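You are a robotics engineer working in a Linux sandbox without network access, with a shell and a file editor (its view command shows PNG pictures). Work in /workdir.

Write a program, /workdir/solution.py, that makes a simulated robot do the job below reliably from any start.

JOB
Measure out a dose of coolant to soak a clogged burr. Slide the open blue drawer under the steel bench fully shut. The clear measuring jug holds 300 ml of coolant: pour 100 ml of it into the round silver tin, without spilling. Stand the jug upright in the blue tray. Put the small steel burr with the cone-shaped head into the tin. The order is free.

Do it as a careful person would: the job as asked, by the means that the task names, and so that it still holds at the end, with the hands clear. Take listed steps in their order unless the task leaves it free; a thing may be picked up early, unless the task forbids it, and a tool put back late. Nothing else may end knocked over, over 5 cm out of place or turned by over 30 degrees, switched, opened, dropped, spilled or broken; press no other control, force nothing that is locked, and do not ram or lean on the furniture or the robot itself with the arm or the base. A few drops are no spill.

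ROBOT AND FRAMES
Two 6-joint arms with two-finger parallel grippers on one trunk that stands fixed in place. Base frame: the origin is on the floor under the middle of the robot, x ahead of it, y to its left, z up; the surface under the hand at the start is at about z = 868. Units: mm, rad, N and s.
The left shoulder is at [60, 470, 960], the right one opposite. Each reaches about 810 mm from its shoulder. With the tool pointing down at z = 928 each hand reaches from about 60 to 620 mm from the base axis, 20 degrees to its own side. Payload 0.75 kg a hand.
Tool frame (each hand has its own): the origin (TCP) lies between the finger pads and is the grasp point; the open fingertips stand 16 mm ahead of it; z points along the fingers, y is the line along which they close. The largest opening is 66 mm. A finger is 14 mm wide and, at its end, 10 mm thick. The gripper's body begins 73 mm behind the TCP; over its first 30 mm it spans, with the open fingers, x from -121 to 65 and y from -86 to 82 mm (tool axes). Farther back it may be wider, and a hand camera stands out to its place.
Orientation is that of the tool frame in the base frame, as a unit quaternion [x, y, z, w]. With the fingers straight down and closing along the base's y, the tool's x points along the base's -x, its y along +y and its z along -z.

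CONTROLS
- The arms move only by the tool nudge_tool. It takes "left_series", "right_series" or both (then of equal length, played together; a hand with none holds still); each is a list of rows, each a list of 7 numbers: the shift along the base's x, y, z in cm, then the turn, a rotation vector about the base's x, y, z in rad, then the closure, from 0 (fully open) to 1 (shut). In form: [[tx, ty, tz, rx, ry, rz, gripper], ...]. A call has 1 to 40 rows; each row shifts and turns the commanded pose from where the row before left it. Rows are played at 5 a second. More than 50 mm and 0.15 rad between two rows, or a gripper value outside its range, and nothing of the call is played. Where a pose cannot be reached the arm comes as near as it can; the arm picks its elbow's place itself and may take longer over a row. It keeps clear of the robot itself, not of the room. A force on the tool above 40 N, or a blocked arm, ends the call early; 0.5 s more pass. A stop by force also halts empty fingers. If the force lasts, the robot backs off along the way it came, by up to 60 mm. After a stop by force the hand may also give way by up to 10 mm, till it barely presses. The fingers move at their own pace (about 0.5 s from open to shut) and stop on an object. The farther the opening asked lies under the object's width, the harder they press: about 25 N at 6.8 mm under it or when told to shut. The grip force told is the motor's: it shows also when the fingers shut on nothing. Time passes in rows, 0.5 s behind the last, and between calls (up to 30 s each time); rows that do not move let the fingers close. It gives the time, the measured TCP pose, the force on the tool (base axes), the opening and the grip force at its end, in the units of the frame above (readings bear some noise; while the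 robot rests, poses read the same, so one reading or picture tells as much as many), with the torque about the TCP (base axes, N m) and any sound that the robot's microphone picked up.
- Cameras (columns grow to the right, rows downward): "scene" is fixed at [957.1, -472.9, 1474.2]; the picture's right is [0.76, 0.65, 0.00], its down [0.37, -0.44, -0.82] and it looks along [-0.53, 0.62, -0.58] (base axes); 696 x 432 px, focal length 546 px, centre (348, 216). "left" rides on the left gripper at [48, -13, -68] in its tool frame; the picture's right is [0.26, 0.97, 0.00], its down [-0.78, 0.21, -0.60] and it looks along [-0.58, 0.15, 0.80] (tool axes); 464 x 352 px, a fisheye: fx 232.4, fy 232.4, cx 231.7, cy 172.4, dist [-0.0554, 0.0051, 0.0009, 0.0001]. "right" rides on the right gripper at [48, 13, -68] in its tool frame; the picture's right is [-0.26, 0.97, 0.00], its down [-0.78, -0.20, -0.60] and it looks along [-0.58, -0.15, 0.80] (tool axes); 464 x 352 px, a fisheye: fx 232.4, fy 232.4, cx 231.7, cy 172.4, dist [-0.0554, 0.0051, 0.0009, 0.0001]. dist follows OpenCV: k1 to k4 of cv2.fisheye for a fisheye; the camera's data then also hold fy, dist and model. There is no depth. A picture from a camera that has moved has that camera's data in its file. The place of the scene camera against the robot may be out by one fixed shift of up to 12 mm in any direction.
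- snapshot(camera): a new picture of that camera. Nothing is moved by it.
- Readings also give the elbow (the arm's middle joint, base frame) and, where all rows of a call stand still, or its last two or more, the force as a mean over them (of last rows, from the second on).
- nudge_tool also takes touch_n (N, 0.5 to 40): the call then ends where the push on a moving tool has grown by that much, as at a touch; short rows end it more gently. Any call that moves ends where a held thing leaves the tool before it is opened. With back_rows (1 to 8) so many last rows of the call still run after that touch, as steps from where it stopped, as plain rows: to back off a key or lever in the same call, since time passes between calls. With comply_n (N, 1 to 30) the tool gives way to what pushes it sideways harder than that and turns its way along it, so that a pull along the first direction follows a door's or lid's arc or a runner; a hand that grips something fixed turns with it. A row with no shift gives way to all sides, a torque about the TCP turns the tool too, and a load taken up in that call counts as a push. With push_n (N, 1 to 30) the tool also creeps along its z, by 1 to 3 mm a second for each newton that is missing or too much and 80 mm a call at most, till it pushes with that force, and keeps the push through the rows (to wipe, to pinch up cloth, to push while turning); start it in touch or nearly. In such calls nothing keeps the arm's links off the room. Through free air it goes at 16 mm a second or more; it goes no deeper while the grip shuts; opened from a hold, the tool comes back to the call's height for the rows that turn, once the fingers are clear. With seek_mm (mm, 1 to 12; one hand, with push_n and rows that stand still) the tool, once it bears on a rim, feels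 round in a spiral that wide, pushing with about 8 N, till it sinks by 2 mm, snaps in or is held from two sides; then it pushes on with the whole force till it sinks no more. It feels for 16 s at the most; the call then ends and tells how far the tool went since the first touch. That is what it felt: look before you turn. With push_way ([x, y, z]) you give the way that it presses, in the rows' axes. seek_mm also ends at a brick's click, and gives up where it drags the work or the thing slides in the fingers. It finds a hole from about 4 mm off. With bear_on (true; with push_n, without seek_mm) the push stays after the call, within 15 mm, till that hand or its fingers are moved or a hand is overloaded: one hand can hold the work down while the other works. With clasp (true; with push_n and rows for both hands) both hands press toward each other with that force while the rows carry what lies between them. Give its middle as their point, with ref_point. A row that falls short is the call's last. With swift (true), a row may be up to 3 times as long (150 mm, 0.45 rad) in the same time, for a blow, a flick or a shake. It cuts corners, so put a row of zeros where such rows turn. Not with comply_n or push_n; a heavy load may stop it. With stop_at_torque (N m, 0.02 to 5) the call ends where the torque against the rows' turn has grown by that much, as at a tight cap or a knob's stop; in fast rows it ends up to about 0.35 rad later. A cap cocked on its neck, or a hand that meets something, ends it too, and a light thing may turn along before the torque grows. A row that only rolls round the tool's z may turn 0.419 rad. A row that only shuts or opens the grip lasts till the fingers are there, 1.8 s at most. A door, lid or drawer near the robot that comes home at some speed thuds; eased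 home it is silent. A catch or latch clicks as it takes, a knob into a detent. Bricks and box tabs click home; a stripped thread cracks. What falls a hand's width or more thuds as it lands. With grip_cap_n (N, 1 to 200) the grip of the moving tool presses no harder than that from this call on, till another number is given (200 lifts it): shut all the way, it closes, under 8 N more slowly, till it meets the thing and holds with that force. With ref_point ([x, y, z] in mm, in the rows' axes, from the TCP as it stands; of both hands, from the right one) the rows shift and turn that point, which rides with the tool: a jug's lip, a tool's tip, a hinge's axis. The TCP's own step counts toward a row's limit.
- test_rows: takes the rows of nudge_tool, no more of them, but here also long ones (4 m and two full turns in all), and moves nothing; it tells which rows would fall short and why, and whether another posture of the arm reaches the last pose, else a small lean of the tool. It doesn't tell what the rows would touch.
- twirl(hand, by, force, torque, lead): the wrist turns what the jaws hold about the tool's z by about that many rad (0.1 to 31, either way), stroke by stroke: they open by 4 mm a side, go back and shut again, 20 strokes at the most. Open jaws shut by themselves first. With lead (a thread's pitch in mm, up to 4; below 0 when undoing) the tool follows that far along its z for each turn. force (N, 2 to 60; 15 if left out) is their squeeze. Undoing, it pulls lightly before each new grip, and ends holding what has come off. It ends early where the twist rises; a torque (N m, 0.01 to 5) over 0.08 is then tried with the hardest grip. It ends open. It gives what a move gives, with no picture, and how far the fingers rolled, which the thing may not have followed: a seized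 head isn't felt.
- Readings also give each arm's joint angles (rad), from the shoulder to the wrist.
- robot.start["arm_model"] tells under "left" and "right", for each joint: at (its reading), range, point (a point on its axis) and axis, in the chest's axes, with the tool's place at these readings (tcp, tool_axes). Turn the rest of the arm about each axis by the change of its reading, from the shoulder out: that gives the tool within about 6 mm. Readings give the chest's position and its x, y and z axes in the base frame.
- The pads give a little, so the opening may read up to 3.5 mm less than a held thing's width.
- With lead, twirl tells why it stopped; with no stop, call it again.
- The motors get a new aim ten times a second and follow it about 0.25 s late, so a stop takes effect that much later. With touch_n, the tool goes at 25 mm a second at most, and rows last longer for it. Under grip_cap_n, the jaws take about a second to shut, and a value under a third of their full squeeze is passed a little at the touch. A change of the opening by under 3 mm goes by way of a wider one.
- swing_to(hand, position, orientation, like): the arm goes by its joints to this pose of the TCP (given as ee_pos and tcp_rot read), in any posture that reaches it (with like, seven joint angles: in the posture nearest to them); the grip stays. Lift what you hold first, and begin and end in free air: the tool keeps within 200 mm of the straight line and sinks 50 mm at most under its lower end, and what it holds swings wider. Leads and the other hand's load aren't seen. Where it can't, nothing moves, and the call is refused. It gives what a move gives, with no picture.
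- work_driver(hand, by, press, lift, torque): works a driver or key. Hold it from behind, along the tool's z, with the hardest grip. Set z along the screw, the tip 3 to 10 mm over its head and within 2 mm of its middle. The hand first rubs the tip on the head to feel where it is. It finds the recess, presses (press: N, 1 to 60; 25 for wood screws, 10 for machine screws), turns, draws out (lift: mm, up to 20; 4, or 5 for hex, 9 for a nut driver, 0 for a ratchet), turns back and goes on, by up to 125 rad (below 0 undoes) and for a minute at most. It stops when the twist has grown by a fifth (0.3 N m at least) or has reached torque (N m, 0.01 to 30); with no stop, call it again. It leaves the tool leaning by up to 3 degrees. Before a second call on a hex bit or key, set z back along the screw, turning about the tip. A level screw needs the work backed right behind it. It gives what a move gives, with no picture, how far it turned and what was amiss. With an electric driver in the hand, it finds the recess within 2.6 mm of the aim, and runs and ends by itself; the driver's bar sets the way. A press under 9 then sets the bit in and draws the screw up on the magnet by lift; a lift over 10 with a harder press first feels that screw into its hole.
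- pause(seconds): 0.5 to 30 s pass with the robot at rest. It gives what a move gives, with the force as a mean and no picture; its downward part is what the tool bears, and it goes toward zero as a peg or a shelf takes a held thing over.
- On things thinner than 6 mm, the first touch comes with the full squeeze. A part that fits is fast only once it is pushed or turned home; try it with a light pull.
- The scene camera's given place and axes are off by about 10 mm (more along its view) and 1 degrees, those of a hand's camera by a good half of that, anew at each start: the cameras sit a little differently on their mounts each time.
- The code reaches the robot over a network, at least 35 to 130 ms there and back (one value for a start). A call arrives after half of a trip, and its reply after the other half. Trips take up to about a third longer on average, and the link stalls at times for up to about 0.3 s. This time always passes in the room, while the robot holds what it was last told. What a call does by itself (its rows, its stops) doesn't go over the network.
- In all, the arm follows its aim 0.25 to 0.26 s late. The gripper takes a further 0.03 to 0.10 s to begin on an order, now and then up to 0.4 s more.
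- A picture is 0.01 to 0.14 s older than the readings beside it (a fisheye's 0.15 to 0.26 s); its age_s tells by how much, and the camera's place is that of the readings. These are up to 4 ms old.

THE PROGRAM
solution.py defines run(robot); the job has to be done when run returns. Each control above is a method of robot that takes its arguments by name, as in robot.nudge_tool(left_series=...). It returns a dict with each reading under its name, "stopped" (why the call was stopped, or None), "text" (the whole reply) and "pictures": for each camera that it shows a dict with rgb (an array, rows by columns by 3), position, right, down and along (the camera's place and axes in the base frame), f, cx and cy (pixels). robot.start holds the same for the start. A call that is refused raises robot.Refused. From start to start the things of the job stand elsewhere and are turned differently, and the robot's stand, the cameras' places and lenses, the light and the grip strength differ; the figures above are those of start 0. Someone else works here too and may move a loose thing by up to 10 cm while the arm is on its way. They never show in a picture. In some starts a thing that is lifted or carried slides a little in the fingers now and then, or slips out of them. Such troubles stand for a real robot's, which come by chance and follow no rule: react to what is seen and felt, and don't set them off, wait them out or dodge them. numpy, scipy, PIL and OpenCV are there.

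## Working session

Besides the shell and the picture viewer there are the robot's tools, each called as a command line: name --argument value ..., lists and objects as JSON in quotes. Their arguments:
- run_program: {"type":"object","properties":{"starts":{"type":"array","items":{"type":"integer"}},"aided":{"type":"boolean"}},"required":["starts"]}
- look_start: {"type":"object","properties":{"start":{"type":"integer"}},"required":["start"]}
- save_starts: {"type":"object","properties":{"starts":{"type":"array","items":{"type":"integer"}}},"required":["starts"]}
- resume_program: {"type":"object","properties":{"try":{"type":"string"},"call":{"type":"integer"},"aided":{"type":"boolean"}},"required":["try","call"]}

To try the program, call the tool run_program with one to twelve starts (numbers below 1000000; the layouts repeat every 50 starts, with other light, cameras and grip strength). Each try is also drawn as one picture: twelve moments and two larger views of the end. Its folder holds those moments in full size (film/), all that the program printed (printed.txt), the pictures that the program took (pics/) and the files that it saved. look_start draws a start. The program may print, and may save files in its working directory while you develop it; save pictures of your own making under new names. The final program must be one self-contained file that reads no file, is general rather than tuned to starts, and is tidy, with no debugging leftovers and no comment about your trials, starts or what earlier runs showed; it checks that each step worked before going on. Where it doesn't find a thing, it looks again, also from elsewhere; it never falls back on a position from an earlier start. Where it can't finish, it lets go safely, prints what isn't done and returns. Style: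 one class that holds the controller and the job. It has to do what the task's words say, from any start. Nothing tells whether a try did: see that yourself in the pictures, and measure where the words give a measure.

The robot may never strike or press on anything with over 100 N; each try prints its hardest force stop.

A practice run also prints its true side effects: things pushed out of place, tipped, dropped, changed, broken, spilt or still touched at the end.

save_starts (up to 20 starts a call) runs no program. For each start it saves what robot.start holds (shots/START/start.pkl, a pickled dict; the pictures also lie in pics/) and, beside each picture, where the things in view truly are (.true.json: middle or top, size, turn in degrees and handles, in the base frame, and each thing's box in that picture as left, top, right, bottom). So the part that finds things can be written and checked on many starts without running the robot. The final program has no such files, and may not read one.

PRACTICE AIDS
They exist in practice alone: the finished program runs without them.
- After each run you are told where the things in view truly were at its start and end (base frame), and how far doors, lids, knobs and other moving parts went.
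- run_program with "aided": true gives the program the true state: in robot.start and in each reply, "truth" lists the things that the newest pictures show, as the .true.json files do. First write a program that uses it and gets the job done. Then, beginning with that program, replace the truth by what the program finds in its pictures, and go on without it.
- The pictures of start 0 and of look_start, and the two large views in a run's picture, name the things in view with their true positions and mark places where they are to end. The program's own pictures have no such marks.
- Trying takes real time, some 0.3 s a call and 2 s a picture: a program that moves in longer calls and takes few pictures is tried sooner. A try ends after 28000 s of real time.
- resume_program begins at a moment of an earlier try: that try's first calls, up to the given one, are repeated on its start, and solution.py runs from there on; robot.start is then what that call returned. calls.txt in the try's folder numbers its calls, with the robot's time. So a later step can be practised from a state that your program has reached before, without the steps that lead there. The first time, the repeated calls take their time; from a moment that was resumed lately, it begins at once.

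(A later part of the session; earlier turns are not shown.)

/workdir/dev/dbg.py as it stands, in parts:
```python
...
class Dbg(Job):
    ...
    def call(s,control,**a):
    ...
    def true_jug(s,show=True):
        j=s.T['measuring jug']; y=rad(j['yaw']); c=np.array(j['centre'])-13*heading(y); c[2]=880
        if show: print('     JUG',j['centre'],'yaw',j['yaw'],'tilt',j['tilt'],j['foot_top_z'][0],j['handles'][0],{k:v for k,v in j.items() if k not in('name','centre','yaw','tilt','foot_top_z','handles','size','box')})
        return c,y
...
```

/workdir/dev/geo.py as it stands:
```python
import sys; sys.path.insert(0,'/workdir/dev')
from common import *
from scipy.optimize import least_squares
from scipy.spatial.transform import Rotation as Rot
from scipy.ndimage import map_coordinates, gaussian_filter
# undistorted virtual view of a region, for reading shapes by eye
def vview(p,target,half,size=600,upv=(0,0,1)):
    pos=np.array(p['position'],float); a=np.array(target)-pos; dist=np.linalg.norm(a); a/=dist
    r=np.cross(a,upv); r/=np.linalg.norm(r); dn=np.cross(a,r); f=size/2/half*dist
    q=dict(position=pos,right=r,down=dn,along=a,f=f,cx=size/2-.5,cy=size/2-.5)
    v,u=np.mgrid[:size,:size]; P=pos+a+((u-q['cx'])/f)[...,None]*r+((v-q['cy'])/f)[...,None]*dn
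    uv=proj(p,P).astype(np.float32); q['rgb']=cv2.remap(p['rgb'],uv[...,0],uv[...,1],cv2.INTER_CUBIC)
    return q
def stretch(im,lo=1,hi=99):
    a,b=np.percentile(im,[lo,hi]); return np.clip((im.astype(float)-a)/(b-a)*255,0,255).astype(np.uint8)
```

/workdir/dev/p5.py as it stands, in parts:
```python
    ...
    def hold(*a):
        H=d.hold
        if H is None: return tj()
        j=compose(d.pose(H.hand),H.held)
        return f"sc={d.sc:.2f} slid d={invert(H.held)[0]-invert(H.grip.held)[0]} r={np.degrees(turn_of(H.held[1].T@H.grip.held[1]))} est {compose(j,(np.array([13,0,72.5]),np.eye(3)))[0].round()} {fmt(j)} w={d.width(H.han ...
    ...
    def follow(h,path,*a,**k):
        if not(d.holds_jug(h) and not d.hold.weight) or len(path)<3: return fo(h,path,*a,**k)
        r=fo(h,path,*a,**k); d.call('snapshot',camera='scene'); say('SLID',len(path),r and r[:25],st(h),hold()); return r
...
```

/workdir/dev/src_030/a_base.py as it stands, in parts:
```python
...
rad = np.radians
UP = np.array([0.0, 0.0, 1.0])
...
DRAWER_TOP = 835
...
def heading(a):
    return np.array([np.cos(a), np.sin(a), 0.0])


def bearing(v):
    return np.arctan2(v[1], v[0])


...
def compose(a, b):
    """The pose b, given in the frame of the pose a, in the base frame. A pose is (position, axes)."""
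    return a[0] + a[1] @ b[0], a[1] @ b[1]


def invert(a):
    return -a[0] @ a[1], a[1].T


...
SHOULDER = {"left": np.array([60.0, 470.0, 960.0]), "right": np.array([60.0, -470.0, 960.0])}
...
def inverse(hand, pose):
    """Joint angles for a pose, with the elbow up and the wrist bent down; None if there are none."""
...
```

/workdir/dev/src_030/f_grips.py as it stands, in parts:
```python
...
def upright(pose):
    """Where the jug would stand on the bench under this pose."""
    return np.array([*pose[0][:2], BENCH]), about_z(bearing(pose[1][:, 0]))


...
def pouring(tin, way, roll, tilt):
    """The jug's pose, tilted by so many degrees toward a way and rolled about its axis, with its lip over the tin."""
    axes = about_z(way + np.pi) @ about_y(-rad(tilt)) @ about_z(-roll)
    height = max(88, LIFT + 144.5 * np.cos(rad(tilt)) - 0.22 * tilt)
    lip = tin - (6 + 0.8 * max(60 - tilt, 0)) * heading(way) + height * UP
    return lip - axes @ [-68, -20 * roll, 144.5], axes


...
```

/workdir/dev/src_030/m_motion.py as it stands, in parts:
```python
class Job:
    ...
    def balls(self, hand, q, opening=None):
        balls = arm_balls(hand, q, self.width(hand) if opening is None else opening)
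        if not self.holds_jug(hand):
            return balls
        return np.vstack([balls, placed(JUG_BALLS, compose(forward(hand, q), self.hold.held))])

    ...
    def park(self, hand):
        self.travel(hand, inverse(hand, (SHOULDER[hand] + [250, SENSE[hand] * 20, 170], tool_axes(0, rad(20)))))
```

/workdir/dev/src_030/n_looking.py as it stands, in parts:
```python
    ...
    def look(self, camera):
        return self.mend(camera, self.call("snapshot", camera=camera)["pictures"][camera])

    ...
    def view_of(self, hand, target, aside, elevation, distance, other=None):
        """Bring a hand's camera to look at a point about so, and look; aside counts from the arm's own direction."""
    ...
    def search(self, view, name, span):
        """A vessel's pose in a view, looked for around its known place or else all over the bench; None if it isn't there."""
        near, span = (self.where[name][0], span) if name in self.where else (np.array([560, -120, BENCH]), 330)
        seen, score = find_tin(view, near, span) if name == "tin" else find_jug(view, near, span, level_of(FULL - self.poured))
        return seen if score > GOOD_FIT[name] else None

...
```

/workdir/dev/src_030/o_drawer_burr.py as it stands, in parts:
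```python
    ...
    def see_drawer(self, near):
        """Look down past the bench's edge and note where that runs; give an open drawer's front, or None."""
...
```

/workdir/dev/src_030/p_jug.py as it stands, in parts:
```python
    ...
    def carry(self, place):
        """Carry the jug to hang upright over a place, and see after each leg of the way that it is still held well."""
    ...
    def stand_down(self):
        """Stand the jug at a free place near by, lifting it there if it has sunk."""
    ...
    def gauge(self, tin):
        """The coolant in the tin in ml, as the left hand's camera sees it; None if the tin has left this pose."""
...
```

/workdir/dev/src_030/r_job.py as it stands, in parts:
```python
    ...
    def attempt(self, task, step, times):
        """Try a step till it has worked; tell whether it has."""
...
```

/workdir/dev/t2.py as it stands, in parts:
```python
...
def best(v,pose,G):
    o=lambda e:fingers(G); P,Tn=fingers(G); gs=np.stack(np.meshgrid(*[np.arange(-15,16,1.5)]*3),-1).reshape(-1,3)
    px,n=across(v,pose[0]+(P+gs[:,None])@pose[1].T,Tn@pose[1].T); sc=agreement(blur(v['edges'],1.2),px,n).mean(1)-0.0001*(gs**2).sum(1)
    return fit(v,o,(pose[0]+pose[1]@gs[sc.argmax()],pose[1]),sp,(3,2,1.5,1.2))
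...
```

```bash
cd /workdir; cat shots/0/pics/000_scene.true.json | head -c 3000; echo; ls runs/031_start22; ls runs/031_start22/pics | wc -l; cat dev/vis.py; cat dev/dbg.py; cat dev/p5.py
```

```text
{"time_s": 0.0, "things": [{"name": "left bench drawer", "centre": [441.0, 200.0, 780.0], "handles": [[262.0, 200.0, 800.0]], "moves": "slides", "axis": [-1.0, 0.0, 0.0], "now": 60.0, "shut_open": [0.0, 360.0], "box": [220, 158, 385, 271]}, {"name": "measuring jug", "centre": [547.0, 27.0, 952.0], "size": [173.0, 120.0, 145.0], "yaw": 180.0, "tilt": 0, "foot_top_z": [880.0, 1025.0], "handles": [[467.0, 27.0, 960.0]], "box": [300, 196, 398, 317]}, {"name": "offcut tin", "centre": [543.0, -155.0, 905.0], "size": [90.0, 88.0, 50.0], "yaw": -164.0, "tilt": 0, "foot_top_z": [880.0, 930.0], "box": [223, 311, 292, 386]}, {"name": "raw tray", "top": [655.0, 323.0, 884.0], "size": [392.0, 242.0], "yaw": -15.0}, {"name": "cone burr", "centre": [463.0, -300.0, 885.0], "size": [11.0, 11.0, 50.0], "yaw": -90.0, "tilt": 86, "foot_top_z": [878.0, 892.0], "box": [125, 386, 149, 411]}, {"name": "hex key", "centre": [390.0, 70.0, 751.0], "size": [74.0, 29.0, 4.0], "yaw": -90.0, "tilt": 0, "foot_top_z": [749.0, 753.0], "handles": [[378.0, 77.0, 751.0]]}]}
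calls.txt
film
film.png
log.pkl
mlog.pkl
pics
printed.txt
solution.py
trace.txt
260
import sys; sys.path.insert(0,'/workdir/dev')
from geo import *
import os
for f in ['a_base','b_shapes','c_vision','d_outlines','e_find','f_grips']:
    if os.path.exists(f'/workdir/src/{f}.py'): exec(open(f'/workdir/src/{f}.py').read())
np.set_printoptions(precision=1,suppress=True,linewidth=200)
def show(view,outline,pose,half=110,size=330,centre=None,col=(255,0,0),txt=''):
    P,T=outline((view['eye']-pose[0])@pose[1]); P=pose[0]+P@pose[1].T
    p=dict(view); p['position']=view['eye']; p['right'],p['down'],p['along']=view['axes']
    v=vview(p,P.mean(0) if centre is None else centre,half,size); im=np.ascontiguousarray(v['rgb'])
    draw(im,proj(v,P),1,col,True); cv2.putText(im,txt,(3,14),0,0.45,(255,255,0),1,cv2.LINE_AA); return im
def tool_of(read,h): return np.array(read[h+'_ee_pos'],float),Rotation.from_quat(read[h+'_tcp_rot']).as_matrix()
def hand_view(pic,read,h,err):
    v=make_view(pic); v['eye']=v['eye']+err@v['axes']; cover_fingers(v,tool_of(read,h),read[h+'_grip_width']); return v
_ME={}
def mount(s,h):
    fn='/workdir/dev/mounts.pkl'
    if not _ME and os.path.exists(fn): _ME.update(pickle.load(open(fn,'rb')))
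    if (s,h) not in _ME:
        d,T=load(s); _ME[s,h]=mount_error(make_view(d['pictures'][h]),tool_of(d,h))[0]; pickle.dump(_ME,open(fn,'wb'))
    return _ME[s,h]
def start_view(s,c):
    d,T=load(s)
    return (make_view(d['pictures'][c]) if c=='scene' else hand_view(d['pictures'][c],d,c,mount(s,c))),T
def true_jug(T):
    j=T['measuring jug']; y=rad(j['yaw']); c=np.array(j['centre'],float)-13*heading(y); c[2]=j['foot_top_z'][0]; return c,about_z(y)
def true_tin(T): return np.array(T['offcut tin']['centre'],float)-25*UP,np.eye(3)
def seek(v,outline,pose,span=60,step=4):
    P,Tn=(p@pose[1].T for p in outline((v['eye']-pose[0])@pose[1])); g=np.mgrid[-span:span+1:step,-span:span+1:step,0:1].reshape(3,-1).T
    sc=agreement(blur(v['edges'],1.5),*across(v,pose[0]+g[:,None]+P,Tn)).mean(1); return pose[0]+g[sc.argmax()],pose[1]


# ======================= development only =======================
import pickle, time, traceback
np.set_printoptions(precision=1,suppress=True,linewidth=200)
class Dbg(Job):
    def __init__(s,robot):
        s.log=[]; s.T={}; s.mlog=[]; s.tag=''
        for t in robot.start.get('truth') or []: s.T[t['name']]=t
        super().__init__(robot); s.ncall=0
    def call(s,control,**a):
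        r=super().call(control,**a); s.ncall=getattr(s,'ncall',0)+1
        for t in r.get('truth') or []: s.T[t['name']]=t
        if r.get('stopped'): print('STOPPED',s.ncall,control,r['stopped'])
        snd=[l for l in r.get('text','').split('\n') if 'sound' in l or 'heard' in l or 'short' in l]
        if snd: print('TEXT',s.ncall,snd)
        if control=='snapshot':
            s.log.append(dict(pic=r['pictures'][a['camera']],cam=a['camera'],tag=s.tag,n=s.ncall,T=dict(s.T),mount=dict(s.mount),way={h:w.copy() for h,w in s.way.items()},hold=s.hold and (s.hold.hand,s.hold.held,s.hold.grip.held),where=dict(s.where),read={k:v for k,v in s.state.items() if k.startswith(('left_','right_','time'))}))
        return r
    def follow(s,hand,path,*a,**k):
        b=s.bias[hand].copy(); q0=s.joints(hand); r=super().follow(hand,path,*a,**k)
        s.mlog.append(dict(hand=hand,aim=s.aim[hand].copy(),q0=q0,q=s.joints(hand),cmd=inverse(hand,s.sent[hand]),way=s.way[hand].copy(),load=(s.hold.held,s.hold.weight) if s.holds_jug(hand) else (None,0.),bias=b,tag=s.tag,n=s.ncall))
        return r
    def dump(s):
        pickle.dump(s.log,open('log.pkl','wb')); pickle.dump(s.mlog,open('mlog.pkl','wb'))
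    def snap(s,c): return s.call('snapshot',camera=c)['pictures'][c]
    def rep(s,h,tag=''):
        p,R=s.pose(h); pc,Rc=forward(h,s.aim[h])
        print(f"{tag:8s} n={s.ncall} p={p.round()} e={(p-pc).round()} r={np.degrees(turn_of(R@Rc.T))} w={s.width(h)} q={np.degrees(s.joints(h)).round(0)}")
    def true_jug(s,show=True):
        j=s.T['measuring jug']; y=rad(j['yaw']); c=np.array(j['centre'])-13*heading(y); c[2]=880
        if show: print('     JUG',j['centre'],'yaw',j['yaw'],'tilt',j['tilt'],j['foot_top_z'][0],j['handles'][0],{k:v for k,v in j.items() if k not in('name','centre','yaw','tilt','foot_top_z','handles','size','box')})
        return c,y
def run(robot):
    d=Dbg(robot)
    try: experiment(d)
    except Exception: traceback.print_exc(file=__import__('sys').stdout)
    d.dump()
def terr(d,tag):
    try:
        J,y=d.true_jug(False); N=np.array(d.T['offcut tin']['centre'])-25*UP; r=d.T['raw tray']; w=d.where
        d.say(tag,'jug',w['jug'][0]-J,'%.0f'%np.degrees(wrap(bearing(w['jug'][1][:,0])-y)),'tin',w['tin'][0]-N,'tray',(w['tray'][0]-r['top'])[:2],'%.0f'%np.degrees(wrap(2*bearing(w['tray'][1][:,0])-2*rad(r['yaw']))/2),'off',np.degrees(d.offset['left']),np.degrees(d.offset['right']))
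    except KeyError as e: d.say(tag,'off',np.degrees(d.offset['left']),np.degrees(d.offset['right']),{k:v[0].round() for k,v in d.where.items()})
def fmt(a):
    if isinstance(a,Grip): return 'grip%s%.0f/%d'%('h' if a.at_handle else 'r',np.degrees(np.arccos(-a.tool[1][2,2])),[k for k,g in enumerate(GRIPS) if g is a][0])
    if isinstance(a,tuple) and len(a)==2 and isinstance(a[1],np.ndarray) and a[1].shape==(3,3): return '(%s yaw%.0f tilt%.1f)'%(a[0].round(),np.degrees(bearing(a[1][:,0])),np.degrees(np.arccos(np.clip(a[1][2,2],-1,1))))
    if isinstance(a,(tuple,list)): return '['+','.join(fmt(x) for x in a)+']'
    if isinstance(a,dict): return 'view'
    if isinstance(a,(float,np.floating)): return '%.2f'%a
    return str(a)
def experiment(d):
    out=open('trace.txt','w')
    def say(*a): print('%3d %5.1f'%(d.ncall,d.state['time']),*a,file=out,flush=True)
    d.say=say
    def tj():
        j=d.T.get('measuring jug'); return '' if not j else 'TRUE %s y%s t%s f%s'%(j['centre'],j['yaw'],j['tilt'],j['foot_top_z'][0])
    def hook(name,after=None,pre=False):
        f=getattr(d,name)
        def g(*a,**k):
            if pre: say('>',name,fmt(a)); d.tag=name
            try: r=f(*a,**k)
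            except RuntimeError as e: say('!',name,e,after(*a) if after else ''); raise
            say('<',name,fmt(a) if not pre else '','->',fmt(r),after(*a) if after else ''); return r
        setattr(d,name,g)
    def st(h,*a):
        p,R=d.pose(h); pc,Rc=forward(h,d.aim[h]); return f"p={p.round()} e={(p-pc).round()} r={np.degrees(turn_of(R@Rc.T))} w={d.width(h)} F={d.state[h+'_force']}"
    def hold(*a):
        H=d.hold
        if H is None: return tj()
        j=compose(d.pose(H.hand),H.held)
        return f"sc={d.sc:.2f} slid d={invert(H.held)[0]-invert(H.grip.held)[0]} r={np.degrees(turn_of(H.held[1].T@H.grip.held[1]))} est {compose(j,(np.array([13,0,72.5]),np.eye(3)))[0].round()} {fmt(j)} w={d.width(H.hand)} b={burden(H,d.aim[H.hand]):.1f}{'' if H.weight else '~'} q3={np.degrees(d.aim[H.hand][2]):.0f} F={d.state[H.hand+'_force']} "+tj()
    d.sc=0; fh=find_held
    def fh2(*a):
        r=fh(*a); d.sc=r[1]; return r
    globals()['find_held']=fh2
    for n in ('shut_drawer','put_burr','pour_dose','stow_jug','let_go','take_burr','drop_burr','push_drawer','instalments','stand_for','stand_down','carry','recover'): hook(n,pre=True)
    hook('survey',lambda:terr(d,'survey'),True); hook('locate',lambda *a:terr(d,'locate')); hook('locate_tray',lambda *a:terr(d,'tray'))
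    hook('take_jug',hold,True); hook('put_jug',hold,True); hook('see_hold',hold); hook('release',lambda *a:tj())
    hook('move',st); hook('reach',lambda h,*a:st(h)+' q3=%.0f'%np.degrees(d.aim[h][2])); hook('set_grip',st); hook('gauge',hold)
    for n in ('see_drawer','burr_in','burr_lies_in_tin','best_grip','spot','jug_in_tray','last_look','tray_from_scene','tip'): hook(n)
    fo=d.follow
    def follow(h,path,*a,**k):
        if not(d.holds_jug(h) and not d.hold.weight) or len(path)<3: return fo(h,path,*a,**k)
        r=fo(h,path,*a,**k); d.call('snapshot',camera='scene'); say('SLID',len(path),r and r[:25],st(h),hold()); return r
    d.follow=follow
    t0=time.time(); job(d)
    tr=open('trace.txt').read().split('\n'); print(len(tr),'trace lines; calls',d.ncall,'pics',len(d.log),'real %.0f s'%(time.time()-t0))
def job(d): d.work()
```

```bash
cd /workdir; cat src/m_motion.py src/n_looking.py
```

```text
class Job:
    """The controller of the two arms and their cameras, and the steps of the job."""

    def __init__(self, robot):
        self.robot = robot
        self.state = dict(robot.start)
        self.offset = {h: np.zeros(6) for h in HANDS}       # how far the joints stand from their readings
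        self.doubt = np.diag([*OFFSET_SPREAD, *OFFSET_SPREAD, *[300.0] * 4]) ** 2
        self.grip = dict.fromkeys(HANDS, 0.0)
        self.aim = {h: self.joints(h) for h in HANDS}       # where the joints are meant to be
        self.sent = {h: self.pose(h) for h in HANDS}        # the pose last commanded
        self.bias = {h: np.zeros(6) for h in HANDS}         # learnt remainder of the joints' lag
        self.way = {h: np.zeros(6) for h in HANDS}          # direction in which each joint last moved
        self.hold = None                                    # how the jug is held, while it is
        self.missed = []                                    # where the wrist was to be in grips that failed
        self.mount = dict.fromkeys(HANDS)                   # error of a hand camera's given place
        self.camera = {h: compose(invert(self.pose(h)), (view["eye"], view["axes"].T))
                       for h in HANDS for view in [make_view(robot.start["pictures"][h])]}
        self.where = {"bench": (np.array([280.0, 0, BENCH]), np.eye(3))}
        self.turns = 0                                      # evidence for each turn of the jug
        self.scene_shift = np.zeros(3)                      # how far off the fixed camera sees the tray
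        self.troubled = False                               # whether a step has broken off
        self.pushed = False                                 # whether the drawer has been pushed to a stop
        self.dropped = False                                # whether the burr has been let go over the tin
        self.poured = 0.0
        self.peak = 56.0                                    # a tilt in degrees at which nothing runs yet

    # ------------------------------------------------------------ moving the soft arms

    def call(self, control, **arguments):
        reply = getattr(self.robot, control)(**arguments)
        self.state.update(reply)
        return reply

    def joints(self, hand):
        return np.delete(self.state[hand + "_joint angles"], 2) + self.offset[hand]

    def pose(self, hand):
        q = self.joints(hand)
        read = np.array(self.state[hand + "_ee_pos"], float), Rotation.from_quat(self.state[hand + "_tcp_rot"]).as_matrix()
        return compose(forward(hand, q), compose(invert(forward(hand, q - self.offset[hand])), read))

    def width(self, hand):
        return self.state[hand + "_grip_width"]

    def holds_jug(self, hand):
        return self.hold is not None and self.hold.hand == hand

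    def lag(self, hand, q, way):
        """How far each joint's command has to lead, against its offset, its friction and the weight of a load."""
        lines, points, tool = chain(hand, q)
        reach = np.linalg.norm((points[3] - points[0])[:2]) / 500
        friction = rad([0.15, 0.25 + 0.9 * reach, 0.5, 0.3, 0.35, 0.1])
        sag = rad([0, -1.4 * reach, 0, 0, 0, 0])
        if self.holds_jug(hand):
            jug = compose(tool, self.hold.held)
            torque = np.sum(np.cross(jug[0] + 40 * jug[1][:, 2] - points, -self.hold.weight * UP) * lines, axis=1)
            sag = sag - torque / 1000 / [100, 200, 130, 25, 30, 15]
            friction[1] += abs(torque[1]) / 1000 / 350
        return sag + friction * way - self.offset[hand]

    def play(self, hand, poses):
        """Send commanded poses as rows; tell why the arm did not get there, if it did not."""
        rows = []
        for pose in poses:
            for step in straight(self.sent[hand], pose, 45, 0.14):
                shift, twist = step[0] - self.sent[hand][0], turn_of(step[1] @ self.sent[hand][1].T)
                rows.append([*(shift / 10).tolist(), *twist.tolist(), self.grip[hand]])
                self.sent[hand] = step
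        for first in range(0, len(rows), 40):
            reply = self.call("nudge_tool", **{hand + "_series": rows[first:first + 40]})
            if reply["stopped"] or "out of reach" in reply["text"]:
                return reply["stopped"] or "out of reach"
        return None

    def follow(self, hand, path, speed=100.0, learn=True):
        """Lead the joints through a list of angles, at a speed of the tool in mm/s."""
        knots = np.array(stairs([self.aim[hand], *path]))
        poses = [forward(hand, q) for q in knots]
        length = np.cumsum([0] + [max(np.linalg.norm(b[0] - a[0]), 220 * np.abs(v - u).max(), 1e-3)
                                  for a, b, u, v in zip(poses, poses[1:], knots, knots[1:])])
        t = np.linspace(0, 1, int(length[-1] / (0.2 * speed) * 1.25) + 2)
        eased = length[-1] * (t - 0.1 * np.sin(2 * np.pi * t))
        dense = np.array([np.interp(eased, length, column) for column in knots.T]).T
        way, commands = self.way[hand], []
        for last, q in zip([self.joints(hand), *dense[1:]], dense[1:]):
            way = np.clip(way + (q - last) / rad(0.2), -1, 1)
            if q[2] < JAMMING:
                way[1:3] = 0 if self.holds_jug(hand) else np.sign(way[1] + way[2] / 2)
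            commands.append(forward(hand, q + self.bias[hand] + self.lag(hand, q, way)))
        stopped = self.play(hand, commands)
        self.aim[hand], self.way[hand] = knots[-1], way
        if stopped:
            self.resync(hand)
        elif learn:
            miss = np.clip(knots[-1] - self.joints(hand), -0.03, 0.03)
            if knots[-1][2] < JAMMING:
                miss[1:3] = miss[1] + miss[2] / 2, 0
            self.bias[hand] = self.bias[hand] + miss
        return stopped

    def reach(self, hand, goal, speed):
        """Go a short way by the joints, going on after the stops that mere friction brings on a stretched arm."""
        for _ in range(4):
            if not self.follow(hand, joint_line(self.aim[hand], goal), speed) or self.aim[hand][2] > STRETCHED:
                return

    def settle(self, hand, tolerance=2.0, rounds=4):
        """Work off what the joints still lack of their aim."""
        for _ in range(rounds if self.aim[hand][2] > JAMMING else 0):
            (position, axes), (wanted, wanted_axes) = self.pose(hand), forward(hand, self.aim[hand])
            if max(np.linalg.norm(position - wanted), 120 * np.linalg.norm(turn_of(axes @ wanted_axes.T))) < tolerance:
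                return
            self.follow(hand, [self.aim[hand]])

    def resync(self, hand):
        """Put the robot's commanded pose in step with ours, where the arm now stands."""
        self.aim[hand], self.bias[hand], self.way[hand] = self.joints(hand), np.zeros(6), np.zeros(6)
        command = self.aim[hand] + self.lag(hand, self.aim[hand], self.way[hand])
        self.sent[hand] = position, axes = forward(hand, command)
        self.call("swing_to", hand=hand, position=position.tolist(),
                  orientation=Rotation.from_matrix(axes).as_quat().tolist(), like=np.insert(command, 2, 0).tolist())

    def move(self, hand, pose, speed=100.0, learn=True):
        """Move the tool along a straight line."""
        path = trace(hand, straight(forward(hand, self.aim[hand]), pose), self.aim[hand])
        if path is None:
            raise RuntimeError("a pose is out of the arm's reach")
        return self.follow(hand, path, speed, learn)

    def feel(self, hand, way, farthest, behind, speed):
        """Go on by short steps till the tool stays so much farther behind its aim; tell whether it has met something so."""
        start, step, lags = forward(hand, self.aim[hand]), min(4, speed), []
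        for gone in range(step, farthest, step):
            stopped = self.move(hand, shifted(start, gone * way), speed, learn=False)
            lags.append(gone + (start[0] - self.pose(hand)[0]) @ way)
            if stopped or lags[-1] > min(lags[0], 7) + behind:
                return True
        return False

    def ease_off(self, hand):
        """Take the place where the arm has come to rest as its aim, so that it presses no longer."""
        self.aim[hand], self.way[hand] = self.joints(hand), np.zeros(6)
        self.follow(hand, [self.aim[hand]], learn=False)

    def set_grip(self, hand, opening):
        self.grip[hand] = float(np.clip(1 - opening / 66, 0, 1))
        self.play(hand, [self.sent[hand]] * 2)

    # ------------------------------------------------------------ finding a free way

    def balls(self, hand, q, opening=None):
        balls = arm_balls(hand, q, self.width(hand) if opening is None else opening)
        if not self.holds_jug(hand):
            return balls
        return np.vstack([balls, placed(JUG_BALLS, compose(forward(hand, q), self.hold.held))])

    def room(self, balls, ignore=()):
        """The least gap between these balls and the things or the furniture."""
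        return min(gap(balls, balls[:, 0] - PLATE[0], balls[:, 2] - PLATE[1]),
                   *(gap_to(balls, name, pose) for name, pose in self.where.items() if name not in ignore))

    def clearance(self, hand, q, ignore=(), opening=None, other=None):
        """The least gap that an arm leaves to the things, the furniture and the other arm."""
        balls = self.balls(hand, q, opening)
        ignore = (*ignore, "jug") if self.hold else ignore
        other = self.balls(OTHER[hand], self.aim[OTHER[hand]] if other is None else other)
        return min(self.room(balls, ignore), (cdist(balls[:, :3], other[:, :3]) - balls[:, 3:] - other[:, 3]).min() - 25)

    def route(self, hand, goal):
        """A free path of the joints to a goal, over the things if need be; None if there is none."""
        start = self.aim[hand]
        least = min(30, self.clearance(hand, start) - 4, self.clearance(hand, goal) - 4)

        def free(a, b):
            return b is not None and all(self.clearance(hand, q) > least for q in joint_line(a, b))

        def raised(q, rise):
            (position, axes), outward = forward(hand, q), heading(SENSE[hand] * q[0])
            lifts = [hoisted(hand, q, rise), *(inverse(hand, (position + rise * way, axes))
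                                               for way in (UP, UP - outward, UP / 2 - axes[:, 2]))]
            return next((lift for lift in (*lifts, q - [0, rise / 500, 0, 0, 0, 0]) if free(q, lift)), q)

        for rise in (0, 40, 90, 150, 220):
            a, b = raised(start, rise), raised(goal, rise)
            if free(a, b):
                return joint_line(start, a) + joint_line(a, b) + joint_line(b, goal)
        return None

    def travel(self, hand, goal):
        """Go to these joint angles through free air."""
        patience = 8
        while patience > 0 and goal is not None:
            path = self.route(hand, goal)
            if path is None:
                break
            if not self.follow(hand, path, 200):
                return
            patience -= 1 if self.aim[hand][2] < STRETCHED else 3
        raise RuntimeError(f"the {hand} arm found no free way")

    def park(self, hand):
        self.travel(hand, inverse(hand, (SHOULDER[hand] + [250, SENSE[hand] * 20, 170], tool_axes(0, rad(20)))))

    # ------------------------------------------------------------ looking

    def look(self, camera):
        return self.mend(camera, self.call("snapshot", camera=camera)["pictures"][camera])

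    def mend(self, camera, picture):
        """The view in a picture; that of a hand is put right for its camera's place and has the fingers left out."""
        view = make_view(picture)
        if camera in HANDS:
            tool = self.pose(camera)
            self.place_camera(camera, view)
            if self.mount[camera] is None and self.width(camera) > 65:
                error, score = mount_error(view, tool)
                self.mount[camera] = error if score > 0.75 else None
                self.place_camera(camera, view)
            cover_fingers(view, tool, self.width(camera))
        return view

    def place_camera(self, hand, view):
        eye, axes = compose(self.pose(hand), self.camera[hand])
        view.update(eye=eye if self.mount[hand] is None else eye + axes @ self.mount[hand], axes=axes.T)

    def note(self, hand, view, name, seen):
        """Weigh a sighting of a standing vessel against its place and the joints' offsets, as a Kalman filter does."""
        lines, points, _ = chain(hand, self.joints(hand))
        middle = seen[0] + 45 * seen[1][:, 2]
        miss = np.r_[middle - self.where[name][0] - 45 * UP, np.cross(UP, seen[1][:, 2])[:2]]
        slope = np.zeros((5, 16))
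        slope[:, SLOT[hand]] = -np.vstack([np.cross(lines, middle - points).T, lines.T[:2]])
        slope[:2, SLOT[name]] = np.eye(2)
        noise = np.diag([2.5, 2.5, 2.5, *[TILT_NOISE[name]] * 2]) ** 2
        noise[:3, :3] += 0.015 ** 2 * np.outer(middle - view["eye"], middle - view["eye"])
        for moved in (False, True):
            if moved:
                self.forget(name)
            weight = np.linalg.inv(slope @ self.doubt @ slope.T + noise)
            if miss @ weight @ miss < 22:
                break
        else:
            return False
        gain = self.doubt @ slope.T @ weight
        step, self.doubt = gain @ miss, self.doubt - gain @ slope @ self.doubt
        for h in HANDS:
            self.offset[h], self.aim[h] = self.offset[h] + step[SLOT[h]], self.aim[h] + step[SLOT[h]]
        for vessel in TILT_NOISE.keys() & self.where.keys():
            self.where[vessel] = shifted(self.where[vessel], [*step[SLOT[vessel]], 0])
        self.place_camera(hand, view)
        return True

    def forget(self, name):
        """A vessel may have moved: only what is seen from now on counts."""
        self.doubt[SLOT[name]] = self.doubt[:, SLOT[name]] = 0
        self.doubt[SLOT[name], SLOT[name]] = 100 ** 2 * np.eye(2)
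        if name == "jug":
            self.turns = 0

    def lookout(self, hand, target, azimuth, elevation, distance, other=None):
        """Joint angles from which a hand's camera sees a point so, clear of its fingers; None if there are none."""
        along = np.cos(elevation) * heading(azimuth) - np.sin(elevation) * UP
        right = heading(azimuth - np.pi / 2)
        axes = np.column_stack([right, np.cross(along, right), along])
        askance = turn([-0.25, 0, 0] if self.width(hand) > 50 else [-0.35, 0.45, 0])
        poses = (compose((target - distance * along, axes @ about_z(rad(roll)) @ askance), invert(self.camera[hand]))
                 for roll in range(0, 360, 20))
        choices = [q for q in (inverse(hand, pose) for pose in poses) if leeway(q) > 0.06]
        choices.sort(key=lambda q: np.abs(q - self.aim[hand]).sum() - 6 * min(leeway(q), 0.3))
        return next((q for q in choices if self.clearance(hand, q, other=other) > 30), None)

    def view_of(self, hand, target, aside, elevation, distance, other=None):
        """Bring a hand's camera to look at a point about so, and look; aside counts from the arm's own direction."""
        for farther in range(0, 400, 40):
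            for share, lower in ((1, 0), (0.6, 0), (1, 0.15), (0.3, 0.15), (0, 0.3)):
                q = self.lookout(hand, target, bearing(target - SHOULDER[hand]) + share * rad(aside),
                                 max(rad(elevation) - lower, rad(34)), distance + farther, other)
                if q is not None and self.route(hand, q) is not None:
                    self.travel(hand, q)
                    return self.look(hand)
        raise RuntimeError(f"the {hand} hand found no place to look from")

    def search(self, view, name, span):
        """A vessel's pose in a view, looked for around its known place or else all over the bench; None if it isn't there."""
        near, span = (self.where[name][0], span) if name in self.where else (np.array([560, -120, BENCH]), 330)
        seen, score = find_tin(view, near, span) if name == "tin" else find_jug(view, near, span, level_of(FULL - self.poured))
        return seen if score > GOOD_FIT[name] else None

    def spot(self, hand, view, name):
        """Learn what a hand's view tells of a vessel; tell whether it shows the vessel."""
        seen = self.search(view, name, 30) or self.search(view, name, 130)
        if seen is None:
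            return False
        if name not in self.where:
            self.where[name] = np.array([*seen[0][:2], BENCH]), np.eye(3)
            self.forget(name)
        scores = turn_scores(view, seen) if name == "jug" else None
        if not self.note(hand, view, name, seen):
            return False
        if name == "jug":
            self.turns = self.turns + scores
            self.where[name] = self.where[name][0], about_z(TURNS[self.turns.argmax()])
        return True

    def sure_of_turn(self):
        """Whether the evidence for the jug's best turn stands well above that for any other."""
        turns = self.turns + 0 * TURNS
        return turns.max() - turns[np.abs(wrap(TURNS - TURNS[turns.argmax()])) > 0.25].max() > 0.3

    def locate(self, hand, names, times=1):
        """Look from one side after the other until each of these vessels has been seen so often."""
        seen = dict.fromkeys(names, 0)
        for count, (aside, elevation) in enumerate(SIDES * 2):
            known = [self.where[name][0] for name in names if name in self.where]
            target = np.mean(known, axis=0) if len(known) == len(names) else np.array([520, 200 * np.sin(2 * count) - 120, BENCH])
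            view = self.view_of(hand, target + 50 * UP, aside, elevation, 290 + 20 * count)
            for name in names:
                seen[name] += self.spot(hand, view, name)
                if count == len(SIDES) - 1 and not seen[name]:
                    self.where.pop(name, None)
            if min(seen.values()) >= times and ("jug" not in names or self.sure_of_turn()):
                return
        raise RuntimeError("could not make out the " + " and the ".join(names))

    def locate_for(self, hand, names):
        """Locate the jug and so on with this hand, or with the other if the jug stood far from this one."""
        if "jug" in self.where and np.linalg.norm(self.where["jug"][0] - SHOULDER[hand]) > 850:
            hand = OTHER[hand]
        self.park(OTHER[hand])
        self.locate(hand, names)

    def tray_from_scene(self):
        """Where the fixed camera sees the tray, put right by what the hand's camera saw; None if it doesn't see it."""
        pose, score = find_tray([self.look("scene")])
        return shifted(pose, self.scene_shift) if score > 0.5 else None

    def locate_tray(self):
        views = []
        for aside, elevation in SIDES:
            target = self.where["tray"][0] if "tray" in self.where else np.array([560, 280, BENCH])
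            views.append(self.view_of("left", target, aside / 2, elevation + 10, 420))
            pose, score = find_tray(views)
            if score > 0.5:
                self.where["tray"] = pose
            if score > 0.7 and len(views) > 1:
                afar = self.tray_from_scene()
                if afar is not None:
                    self.scene_shift = self.scene_shift + pose[0] - afar[0]
                return
        raise RuntimeError("could not make out the tray")

    def survey(self):
        """Find the vessels and the tray, and learn from them how each arm truly stands."""
        views = {camera: self.mend(camera, picture) for camera, picture in self.robot.start["pictures"].items()}
        for name in ("jug", "tin"):
            seen = next(filter(None, (self.search(views[camera], name, 0) for camera in ("right", "scene", "left"))), None)
            if seen is not None:
                self.where[name] = np.array([*seen[0][:2], BENCH]), np.eye(3)
        tray, score = find_tray([views["scene"]])
        if score > 0.5:
            self.where["tray"] = tray
        for hand in HANDS:
            self.resync(hand)
        for hand in ("right", "left"):
            self.park(OTHER[hand])
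            self.locate(hand, ("jug", "tin"), 3)
        self.locate_tray()
```

```bash
cd /workdir; grep -il "spil" runs/*/printed.txt runs/*/*.txt 2>/dev/null | head; ls runs | tr '\n' ' '; cat runs/031_start22/printed.txt | tail -20; head -5 runs/031_start22/calls.txt; cat dev/build.sh
```

```text
002_start1 004_start7 005_start7 006_start7 007_start7 008_start7 009_start12 009_start7 010_start7 011_start7 012_start25 012_start26 013_start3 013_start8 014_start7 014_start8 015_start1 015_start10 015_start7 015_start8 016_start10 017_start10 018_start10 019_start1 019_start10 019_start5 019_start7 020_start1 021_start107 021_start157 021_start57 021_start7 022_start105 022_start155 022_start205 022_start5 022_start55 022_start7 023_start1 023_start10 023_start7 023_start9 024_start0 024_start13 024_start19 024_start2 024_start24 024_start3 024_start36 024_start37 024_start4 024_start5 024_start57 024_start6 025_start0 025_start10 025_start13 025_start19 025_start2 025_start24 025_start3 025_start36 025_start37 025_start4 025_start6 025_start9 026_start10 026_start11 026_start14 026_start17 026_start19 026_start24 026_start3 026_start36 026_start37 026_start4 026_start6 026_start9 027_start10 027_start107 027_start12 027_start15 027_start16 027_start17 027_start18 027_start20 027_start55 027_start57 027_start6 027_start8 028_start21 028_start22 028_start23 028_start25 028_start26 028_start27 028_start28 028_start29 028_start30 028_start31 028_start32 028_start33 029_start107 029_start22 029_start25 029_start30 029_start31 029_start34 029_start35 029_start38 029_start39 029_start58 029_start70 029_start74 030_start10 030_start107 030_start22 030_start35 030_start51 030_start52 030_start53 030_start54 030_start55 030_start56 030_start59 030_start8 031_start10 031_start107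 031_start22 031_start35 031_start51 031_start52 031_start53 031_start54 031_start55 031_start8 Done; the tin holds about 105 ml.
312 trace lines; calls 361 pics 127 real 1535 s
1 1.4 s swing_to
2 2.1 s swing_to
3 5.7 s nudge_tool
4 7.9 s nudge_tool
5 7.9 s snapshot
#!/bin/sh
# usage: build.sh [dev files...]  -> solution.py
cd /workdir; cat $(ls src/[a-y]_*.py) "$@" > solution.py; python -m py_compile solution.py && wc -l solution.py
```

```bash
cd /workdir; grep -n "instalments\|gauge\|< tip" runs/031_start22/trace.txt | cut -c1-230; cat dev/p6.py dev/p7.py
```

```text
141:154 252.8 < gauge [([ 495. -214.  878.] yaw0 tilt0.3)] -> 0.00 sc=0.60 slid d=[ 2.8 -0.3  1.9] r=[ 0.2  4.4 -0.1] est [ 514. -348.  981.] ([ 512. -335.  909.] yaw-83 tilt0.6) w=21.9 b=10.1 q3=78 F=[-12.0, 3.0, -4.9] TRUE [516.
142:154 252.8 > instalments [1.76,0.07,([ 495. -214.  878.] yaw0 tilt0.3)]
143:155 257.2 < tip [1.76,0.07,0,48,60] -> None 
144:158 258.7 < gauge [([ 495. -214.  878.] yaw0 tilt0.3)] -> 0.00 sc=0.60 slid d=[ 2.8 -0.3  1.9] r=[ 0.2  4.4 -0.1] est [ 511. -337. 1009.] ([ 520. -381.  950.] yaw-85 tilt47.9) w=21.9 b=9.6 q3=68 F=[6.8, 1.3, -1.9] TRUE [512.0,
146:160 260.6 < tip [1.76,0.07,48,50.28,25] -> None 
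148:162 262.0 < tip [1.76,0.07,50.28,52.28,25] -> None 
150:164 263.4 < tip [1.76,0.07,52.28,54.28,25] -> None 
152:166 266.1 < tip [1.76,0.07,54.28,48.28,30] -> None 
153:168 268.1 < gauge [([ 495. -214.  878.] yaw0 tilt0.3)] -> 0.00 sc=0.74 slid d=[ 1.5 -0.4  3.8] r=[0.2 7.9 0.2] est [ 511. -336. 1002.] ([ 520. -380.  945.] yaw-85 tilt48.3) w=21.5 b=9.7 q3=68 F=[6.2, 2.0, -0.3] TRUE [513.0, -3
155:170 270.1 < tip [1.76,0.07,48.28,50.78,25] -> None 
157:172 271.7 < tip [1.76,0.07,50.78,52.78,25] -> None 
159:174 273.2 < tip [1.76,0.07,52.78,54.78,25] -> None 
161:177 277.7 < tip [1.76,0.07,54.78,48.78,30] -> None 
162:179 279.7 < gauge [([ 495. -214.  878.] yaw0 tilt0.3)] -> 0.00 sc=0.73 slid d=[ 1.3 -0.5  5.6] r=[ 0.3 11.8  0.3] est [ 509. -335. 1001.] ([ 518. -381.  944.] yaw-85 tilt48.8) w=21.5 b=9.6 q3=68 F=[-2.5, 0.4, -1.0] TRUE [510.0
164:181 281.3 < tip [1.76,0.07,48.78,50.78,25] -> None 
166:183 282.7 < tip [1.76,0.07,50.78,52.78,25] -> None 
168:185 284.1 < tip [1.76,0.07,52.78,54.78,25] -> None 
170:187 285.6 < tip [1.76,0.07,54.78,56.78,25] -> None 
172:190 290.0 < tip [1.76,0.07,56.78,50.78,30] -> None 
173:192 292.1 < gauge [([ 495. -214.  878.] yaw0 tilt0.3)] -> 0.00 sc=0.72 slid d=[ 1.3 -0.5  5.6] r=[ 0.3 11.8  0.3] est [ 510. -334. 1004.] ([ 520. -382.  948.] yaw-86 tilt51.0) w=21.5 b=9.6 q3=68 F=[-7.2, -0.4, -5.1] TRUE [511.
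175:194 293.7 < tip [1.76,0.07,50.78,52.78,25] -> None 
177:196 295.1 < tip [1.76,0.07,52.78,54.78,25] -> None 
179:198 296.5 < tip [1.76,0.07,54.78,56.78,25] -> None 
181:200 298.1 < tip [1.76,0.07,56.78,58.78,25] -> None 
183:203 302.5 < tip [1.76,0.07,58.78,52.78,30] -> None 
184:205 304.5 < gauge [([ 495. -214.  878.] yaw0 tilt0.3)] -> 0.43 sc=0.73 slid d=[ 1.3 -0.5  5.6] r=[ 0.3 11.8  0.3] est [ 510. -331. 1003.] ([ 520. -381.  949.] yaw-86 tilt53.1) w=21.5 b=9.6 q3=67 F=[16.8, 4.1, 1.8] TRUE [510.0,
186:207 306.0 < tip [1.76,0.07,52.78,54.78,25] -> None 
188:209 307.4 < tip [1.76,0.07,54.78,56.78,25] -> None 
190:211 309.1 < tip [1.76,0.07,56.78,58.78,25] -> None 
192:213 310.5 < tip [1.76,0.07,58.78,60.78,25] -> None 
194:216 314.8 < tip [1.76,0.07,60.78,54.78,30] -> None 
195:218 316.9 < gauge [([ 495. -214.  878.] yaw0 tilt0.3)] -> 37.78 sc=0.72 slid d=[ 1.3 -0.5  5.6] r=[ 0.3 11.8  0.3] est [ 512. -330. 1004.] ([ 522. -380.  952.] yaw-87 tilt54.9) w=21.5 b=9.6 q3=67 F=[20.9, 5.8, 2.1] TRUE [512.0
197:220 318.5 < tip [1.76,0.07,54.78,57.65,25] -> None 
199:222 319.9 < tip [1.76,0.07,57.65,59.65,25] -> None 
201:224 321.5 < tip [1.76,0.07,59.65,61.65,25] -> None 
203:226 322.9 < tip [1.76,0.07,61.65,63.65,25] -> None 
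205:229 327.3 < tip [1.76,0.07,63.65,57.65,30] -> None 
206:233 329.3 < gauge [([ 495. -214.  878.] yaw0 tilt0.3)] -> 93.60 sc=0.74 slid d=[ 1.3 -0.5  5.6] r=[ 0.3 11.8  0.3] est [ 511. -325. 1002.] ([ 522. -378.  952.] yaw-88 tilt57.6) w=21.5 b=9.7 q3=67 F=[22.0, 5.8, 2.7] TRUE [512.0
208:235 330.9 < tip [1.76,0.07,57.65,59.22,25] -> None 
210:237 332.3 < tip [1.76,0.07,59.22,61.22,25] -> None 
212:239 333.8 < tip [1.76,0.07,61.22,63.22,25] -> None 
214:242 338.2 < tip [1.76,0.07,63.22,57.22,30] -> None 
215:246 340.2 < gauge [([ 495. -214.  878.] yaw0 tilt0.3)] -> 105.09 sc=0.74 slid d=[ 1.3 -0.5  5.6] r=[ 0.3 11.8  0.3] est [ 510. -326. 1003.] ([ 521. -379.  953.] yaw-88 tilt57.3) w=21.5 b=9.7 q3=67 F=[21.3, 5.1, 3.8] TRUE [511.
217:248 345.6 < tip [1.76,0.07,53.22,0,60] -> None 
218:248 345.6 < instalments  -> None 
_e=experiment
def experiment(d):
    def work():
        d.survey(); d.where['bench']=(np.array([d.T['left bench drawer']['handles'][0][0]+88,0,880.]),np.eye(3))
        d.fetch('right'); h='right'
        tin=d.where['tin'][0]; way,roll=best_of(d.ways_to_pour(),-1,'x'); d.say('WAY',np.degrees(way),np.degrees(roll))
        d.travel(h,d.tipped(way,roll,40)); d.settle(h,3,2)
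        view=d.view_of('left',tin+60*UP,25,38,280,d.tipped(way,roll,72)); d.spot('left',view,'tin'); seen=d.search(view,'tin',30)
        d.tag='pour'; d.look('right')
        def tilt(): return np.degrees(np.arccos(compose(d.pose(h),d.held[h])[1][2,2]))
        now=40; peak=57+7*roll
        for k in range(12):
            d.follow(h,[d.tipped(way,roll,t) for t in np.linspace(now,peak-5,4)[1:]],40)
            d.follow(h,[d.tipped(way,roll,peak)],20,learn=False)
            d.call('pause',seconds=2.5); got=tilt(); d.tag='flow'; a=d.gauge(seen)[0]; tt=d.T['measuring jug']['tilt']
            now=peak-6; d.follow(h,[d.tipped(way,roll,now)],30,learn=False); d.tag='rest'; r=[]
            for s in range(3 if k<4 else 2):
                r.append(d.gauge(seen)[0]); d.call('pause',seconds=1.2)
            d.say('DIP %.1f got %.1f true %s flow %.1f rest'%(peak,got,tt,a or 0),np.array([x or 0 for x in r]))
            d.poured=v=r[-1] or 0
            if v>97: break
            peak+=2 if v<5 else min((100-v)*0.7+1,40)/21
        d.look('right')
        d.follow(h,[d.tipped(way,roll,t) for t in np.linspace(now,40,4)[1:]],40); d.look('right')
        d.stow_jug()
    d.work=work; _e(d)
def job(d):
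    d.survey(); d.see_drawer(np.array([330,180,DRAWER_TOP])); d.say('edge',d.where['bench'][0])
    d.attempt('fetch',lambda:d.fetch('right'),2)
```

```bash
cd /workdir; cat > dev/p8.py <<'EOF'
def job(d):
    d.attempt('survey',d.survey,3); d.see_drawer(np.array([330,180,DRAWER_TOP]))
    d.attempt('pour',d.pour_dose,5)
    print('gauge',d.poured)
    tin=d.where['tin'][0]; best=(-9,None)
    def q_of(spot,way,roll,t): return inverse('right',compose(pouring(spot,way,roll,t),invert(d.hold.held)))
    for a,aside,roll in product(rad(np.arange(0,360,30)),rad(np.arange(40,121,10)),rad([0,8,16])):
        spot=tin+140*heading(a); way=bearing(spot-SHOULDER['right'])+aside
        if spot[0]<d.where['bench'][0][0]+60: continue
        path=[q_of(spot,way,roll,t) for t in (0,20,40,60,80,100,110)]
        least=min(map(leeway,path))
        if least<=0.02: continue
        room=min(d.room(d.balls('right',q),('jug','bench')) for q in path)
        m=min(least,.15)*5+min(room,30)/50
        if room>10 and m>best[0]: best=(m,(spot,way,roll))
    print(best); spot,way,roll=best[1]
    d.park('left'); d.carry(upright(pouring(spot,way,roll,0)))
    d.follow('right',[q_of(spot,way,roll,t) for t in range(4,57,4)],50,learn=False)
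    d.follow('right',[q_of(spot,way,roll,t) for t in range(58,111,4)],20,learn=False)
    d.call('pause',seconds=8); d.look('scene'); d.true_jug()
    d.follow('right',[q_of(spot,way,roll,t) for t in range(106,-1,-4)],50,learn=False)
    d.poured,keep=299.,d.poured
    d.stand_down(); d.park('right')
    for el in (38,45):
        view=d.view_of('left',tin+60*UP,25,el,280); seen=d.search(view,'tin',30); print('again',seen and d.gauge(seen))
    d.view_of('left',d.where['jug'][0]+30*UP,0,34,240)
EOF
dev/build.sh dev/dbg.py dev/p5.py dev/p8.py
```

```text
1901 solution.py
```

run_program --starts '[22,7,1]' --aided true

```text
start 22: the program ran to its end; ended at 359 s after 237 calls; force stops 0; side effects: spilled 170 ml or g; something was spilt; picture: runs/032_start22/film.png
truly, at the start (base frame, mm): left bench drawer middle [491.0, 200.0, 780.0], slid to 60.0 (shut 0.0, open 360.0); measuring jug middle [534.0, -29.0, 952.0], turned 150.0 degrees; offcut tin middle [490.0, -214.0, 905.0], turned -179.0 degrees; raw tray top [650.0, 316.0, 884.0], turned 121.0 degrees; cone burr middle [513.0, -300.0, 885.0], turned -90.0 degrees; hex key middle [440.0, 70.0, 751.0], turned -90.0 degrees
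truly, at the end (base frame, mm): left bench drawer middle [491.0, 200.0, 780.0], slid to 60.0 (shut 0.0, open 360.0); measuring jug middle [484.0, -485.0, 952.0], turned -111.0 degrees; offcut tin middle [490.0, -214.0, 905.0], turned -179.0 degrees; raw tray top [650.0, 316.0, 884.0], turned 121.0 degrees; cone burr middle [513.0, -300.0, 885.0], turned -90.0 degrees; index card middle [715.0, -220.0, 881.0], turned -96.0 degrees; hex key middle [440.0, 70.0, 751.0], turned -90.0 degrees
truly, parts that move: left bench drawer slides from 0 (shut) to 360 (open) mm: 60 at the start, 60 to 60 on the way, 60 at the end; right bench drawer slides from 0 (shut) to 360 (open) mm: 0 at the start, 0 to 0 on the way, 0 at the end
gauge 125.42835968187697
(1.35, (array([ 496.3, -353.9,  880. ]), np.float64(1.4818469432854964), np.float64(0.2792526803190927)))
     JUG [475.0, -404.0, 1070.0] yaw 125.0 tilt 110 951.0 [455.0, -368.0, 1140.0] {}
again 122.01053118828315
again 117.577924806495
192 trace lines; calls 237 pics 97 real 793 s

start 7: the program ran to its end; ended at 317 s after 207 calls; force stops 0; side effects: spilled 199 ml or g; something was spilt; picture: runs/032_start7/film.png
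truly, at the start (base frame, mm): left bench drawer middle [441.0, 200.0, 780.0], slid to 60.0 (shut 0.0, open 360.0); measuring jug middle [564.0, -36.0, 952.0], turned -167.0 degrees; offcut tin middle [492.0, -226.0, 905.0], turned -5.0 degrees; raw tray top [584.0, 293.0, 884.0], turned -86.0 degrees; cone burr middle [463.0, -300.0, 885.0], turned -90.0 degrees; hex key middle [390.0, 70.0, 751.0], turned -90.0 degrees; blue parts tray middle [584.0, 293.0, 900.0], turned -86.0 degrees
truly, at the end (base frame, mm): left bench drawer middle [441.0, 200.0, 780.0], slid to 60.0 (shut 0.0, open 360.0); measuring jug middle [447.0, -473.0, 952.0], turned -110.0 degrees; offcut tin middle [492.0, -226.0, 905.0], turned -5.0 degrees; raw tray top [584.0, 293.0, 884.0], turned -86.0 degrees; cone burr middle [463.0, -300.0, 885.0], turned -90.0 degrees; index card middle [665.0, -220.0, 881.0], turned -96.0 degrees; hex key middle [390.0, 70.0, 751.0], turned -90.0 degrees; plug gauge middle [670.0, -475.0, 887.0], turned -70.0 degrees; right bench drawer middle [501.0, -660.0, 780.0], slid to 0.0 (shut 0.0, open 360.0)
truly, parts that move: left bench drawer slides from 0 (shut) to 360 (open) mm: 60 at the start, 60 to 60 on the way, 60 at the end; right bench drawer slides from 0 (shut) to 360 (open) mm: 0 at the start, 0 to 0 on the way, 0 at the end; near spindle switch turns from 0 (shut) to 80 (open) degrees: 0 at the start, 0 to 0 on the way, 0 at the end
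gauge 98.67398110539538
(1.35, (array([ 430.8, -343.4,  880. ]), np.float64(1.550781722055366), np.float64(0.2792526803190927)))
     JUG [410.0, -391.0, 1075.0] yaw 130.0 tilt 110 955.0 [387.0, -356.0, 1144.0] {}
again 97.42992208891042
again 91.71643167408044
171 trace lines; calls 207 pics 81 real 685 s

start 1: the program ran to its end; ended at 316 s after 199 calls; force stops 0; side effects: spilled 195 ml or g; something was spilt; picture: runs/032_start1/film.png
truly, at the start (base frame, mm): left bench drawer middle [441.0, 150.0, 780.0], slid to 60.0 (shut 0.0, open 360.0); measuring jug middle [629.0, -96.0, 952.0], turned -2.0 degrees; offcut tin middle [413.0, -264.0, 905.0], turned 173.0 degrees; raw tray top [519.0, 183.0, 884.0], turned 161.0 degrees; cone burr middle [463.0, -350.0, 885.0], turned -90.0 degrees; blue parts tray middle [519.0, 183.0, 900.0], turned 161.0 degrees; hex key middle [390.0, 20.0, 751.0], turned -90.0 degrees
truly, at the end (base frame, mm): left bench drawer middle [441.0, 150.0, 780.0], slid to 60.0 (shut 0.0, open 360.0); measuring jug middle [437.0, -534.0, 952.0], turned -116.0 degrees; offcut tin middle [413.0, -264.0, 905.0], turned 173.0 degrees; raw tray top [519.0, 183.0, 884.0], turned 161.0 degrees; cone burr middle [463.0, -350.0, 885.0], turned -90.0 degrees; index card middle [665.0, -270.0, 881.0], turned -96.0 degrees; hex key middle [390.0, 20.0, 751.0], turned -90.0 degrees; plug gauge middle [670.0, -525.0, 887.0], turned -70.0 degrees
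truly, parts that move: left bench drawer slides from 0 (shut) to 360 (open) mm: 60 at the start, 60 to 60 on the way, 60 at the end; right bench drawer slides from 0 (shut) to 360 (open) mm: 0 at the start, 0 to 0 on the way, 0 at the end
gauge 97.26712777675677
(1.35, (array([ 413.5, -404.9,  880. ]), np.float64(1.4038286993322535), np.float64(0.2792526803190927)))
     JUG [390.0, -444.0, 1075.0] yaw 119.0 tilt 111 955.0 [373.0, -406.0, 1144.0] {}
again 102.22252416280514
again 100.86362026360571
166 trace lines; calls 199 pics 75 real 679 s
```

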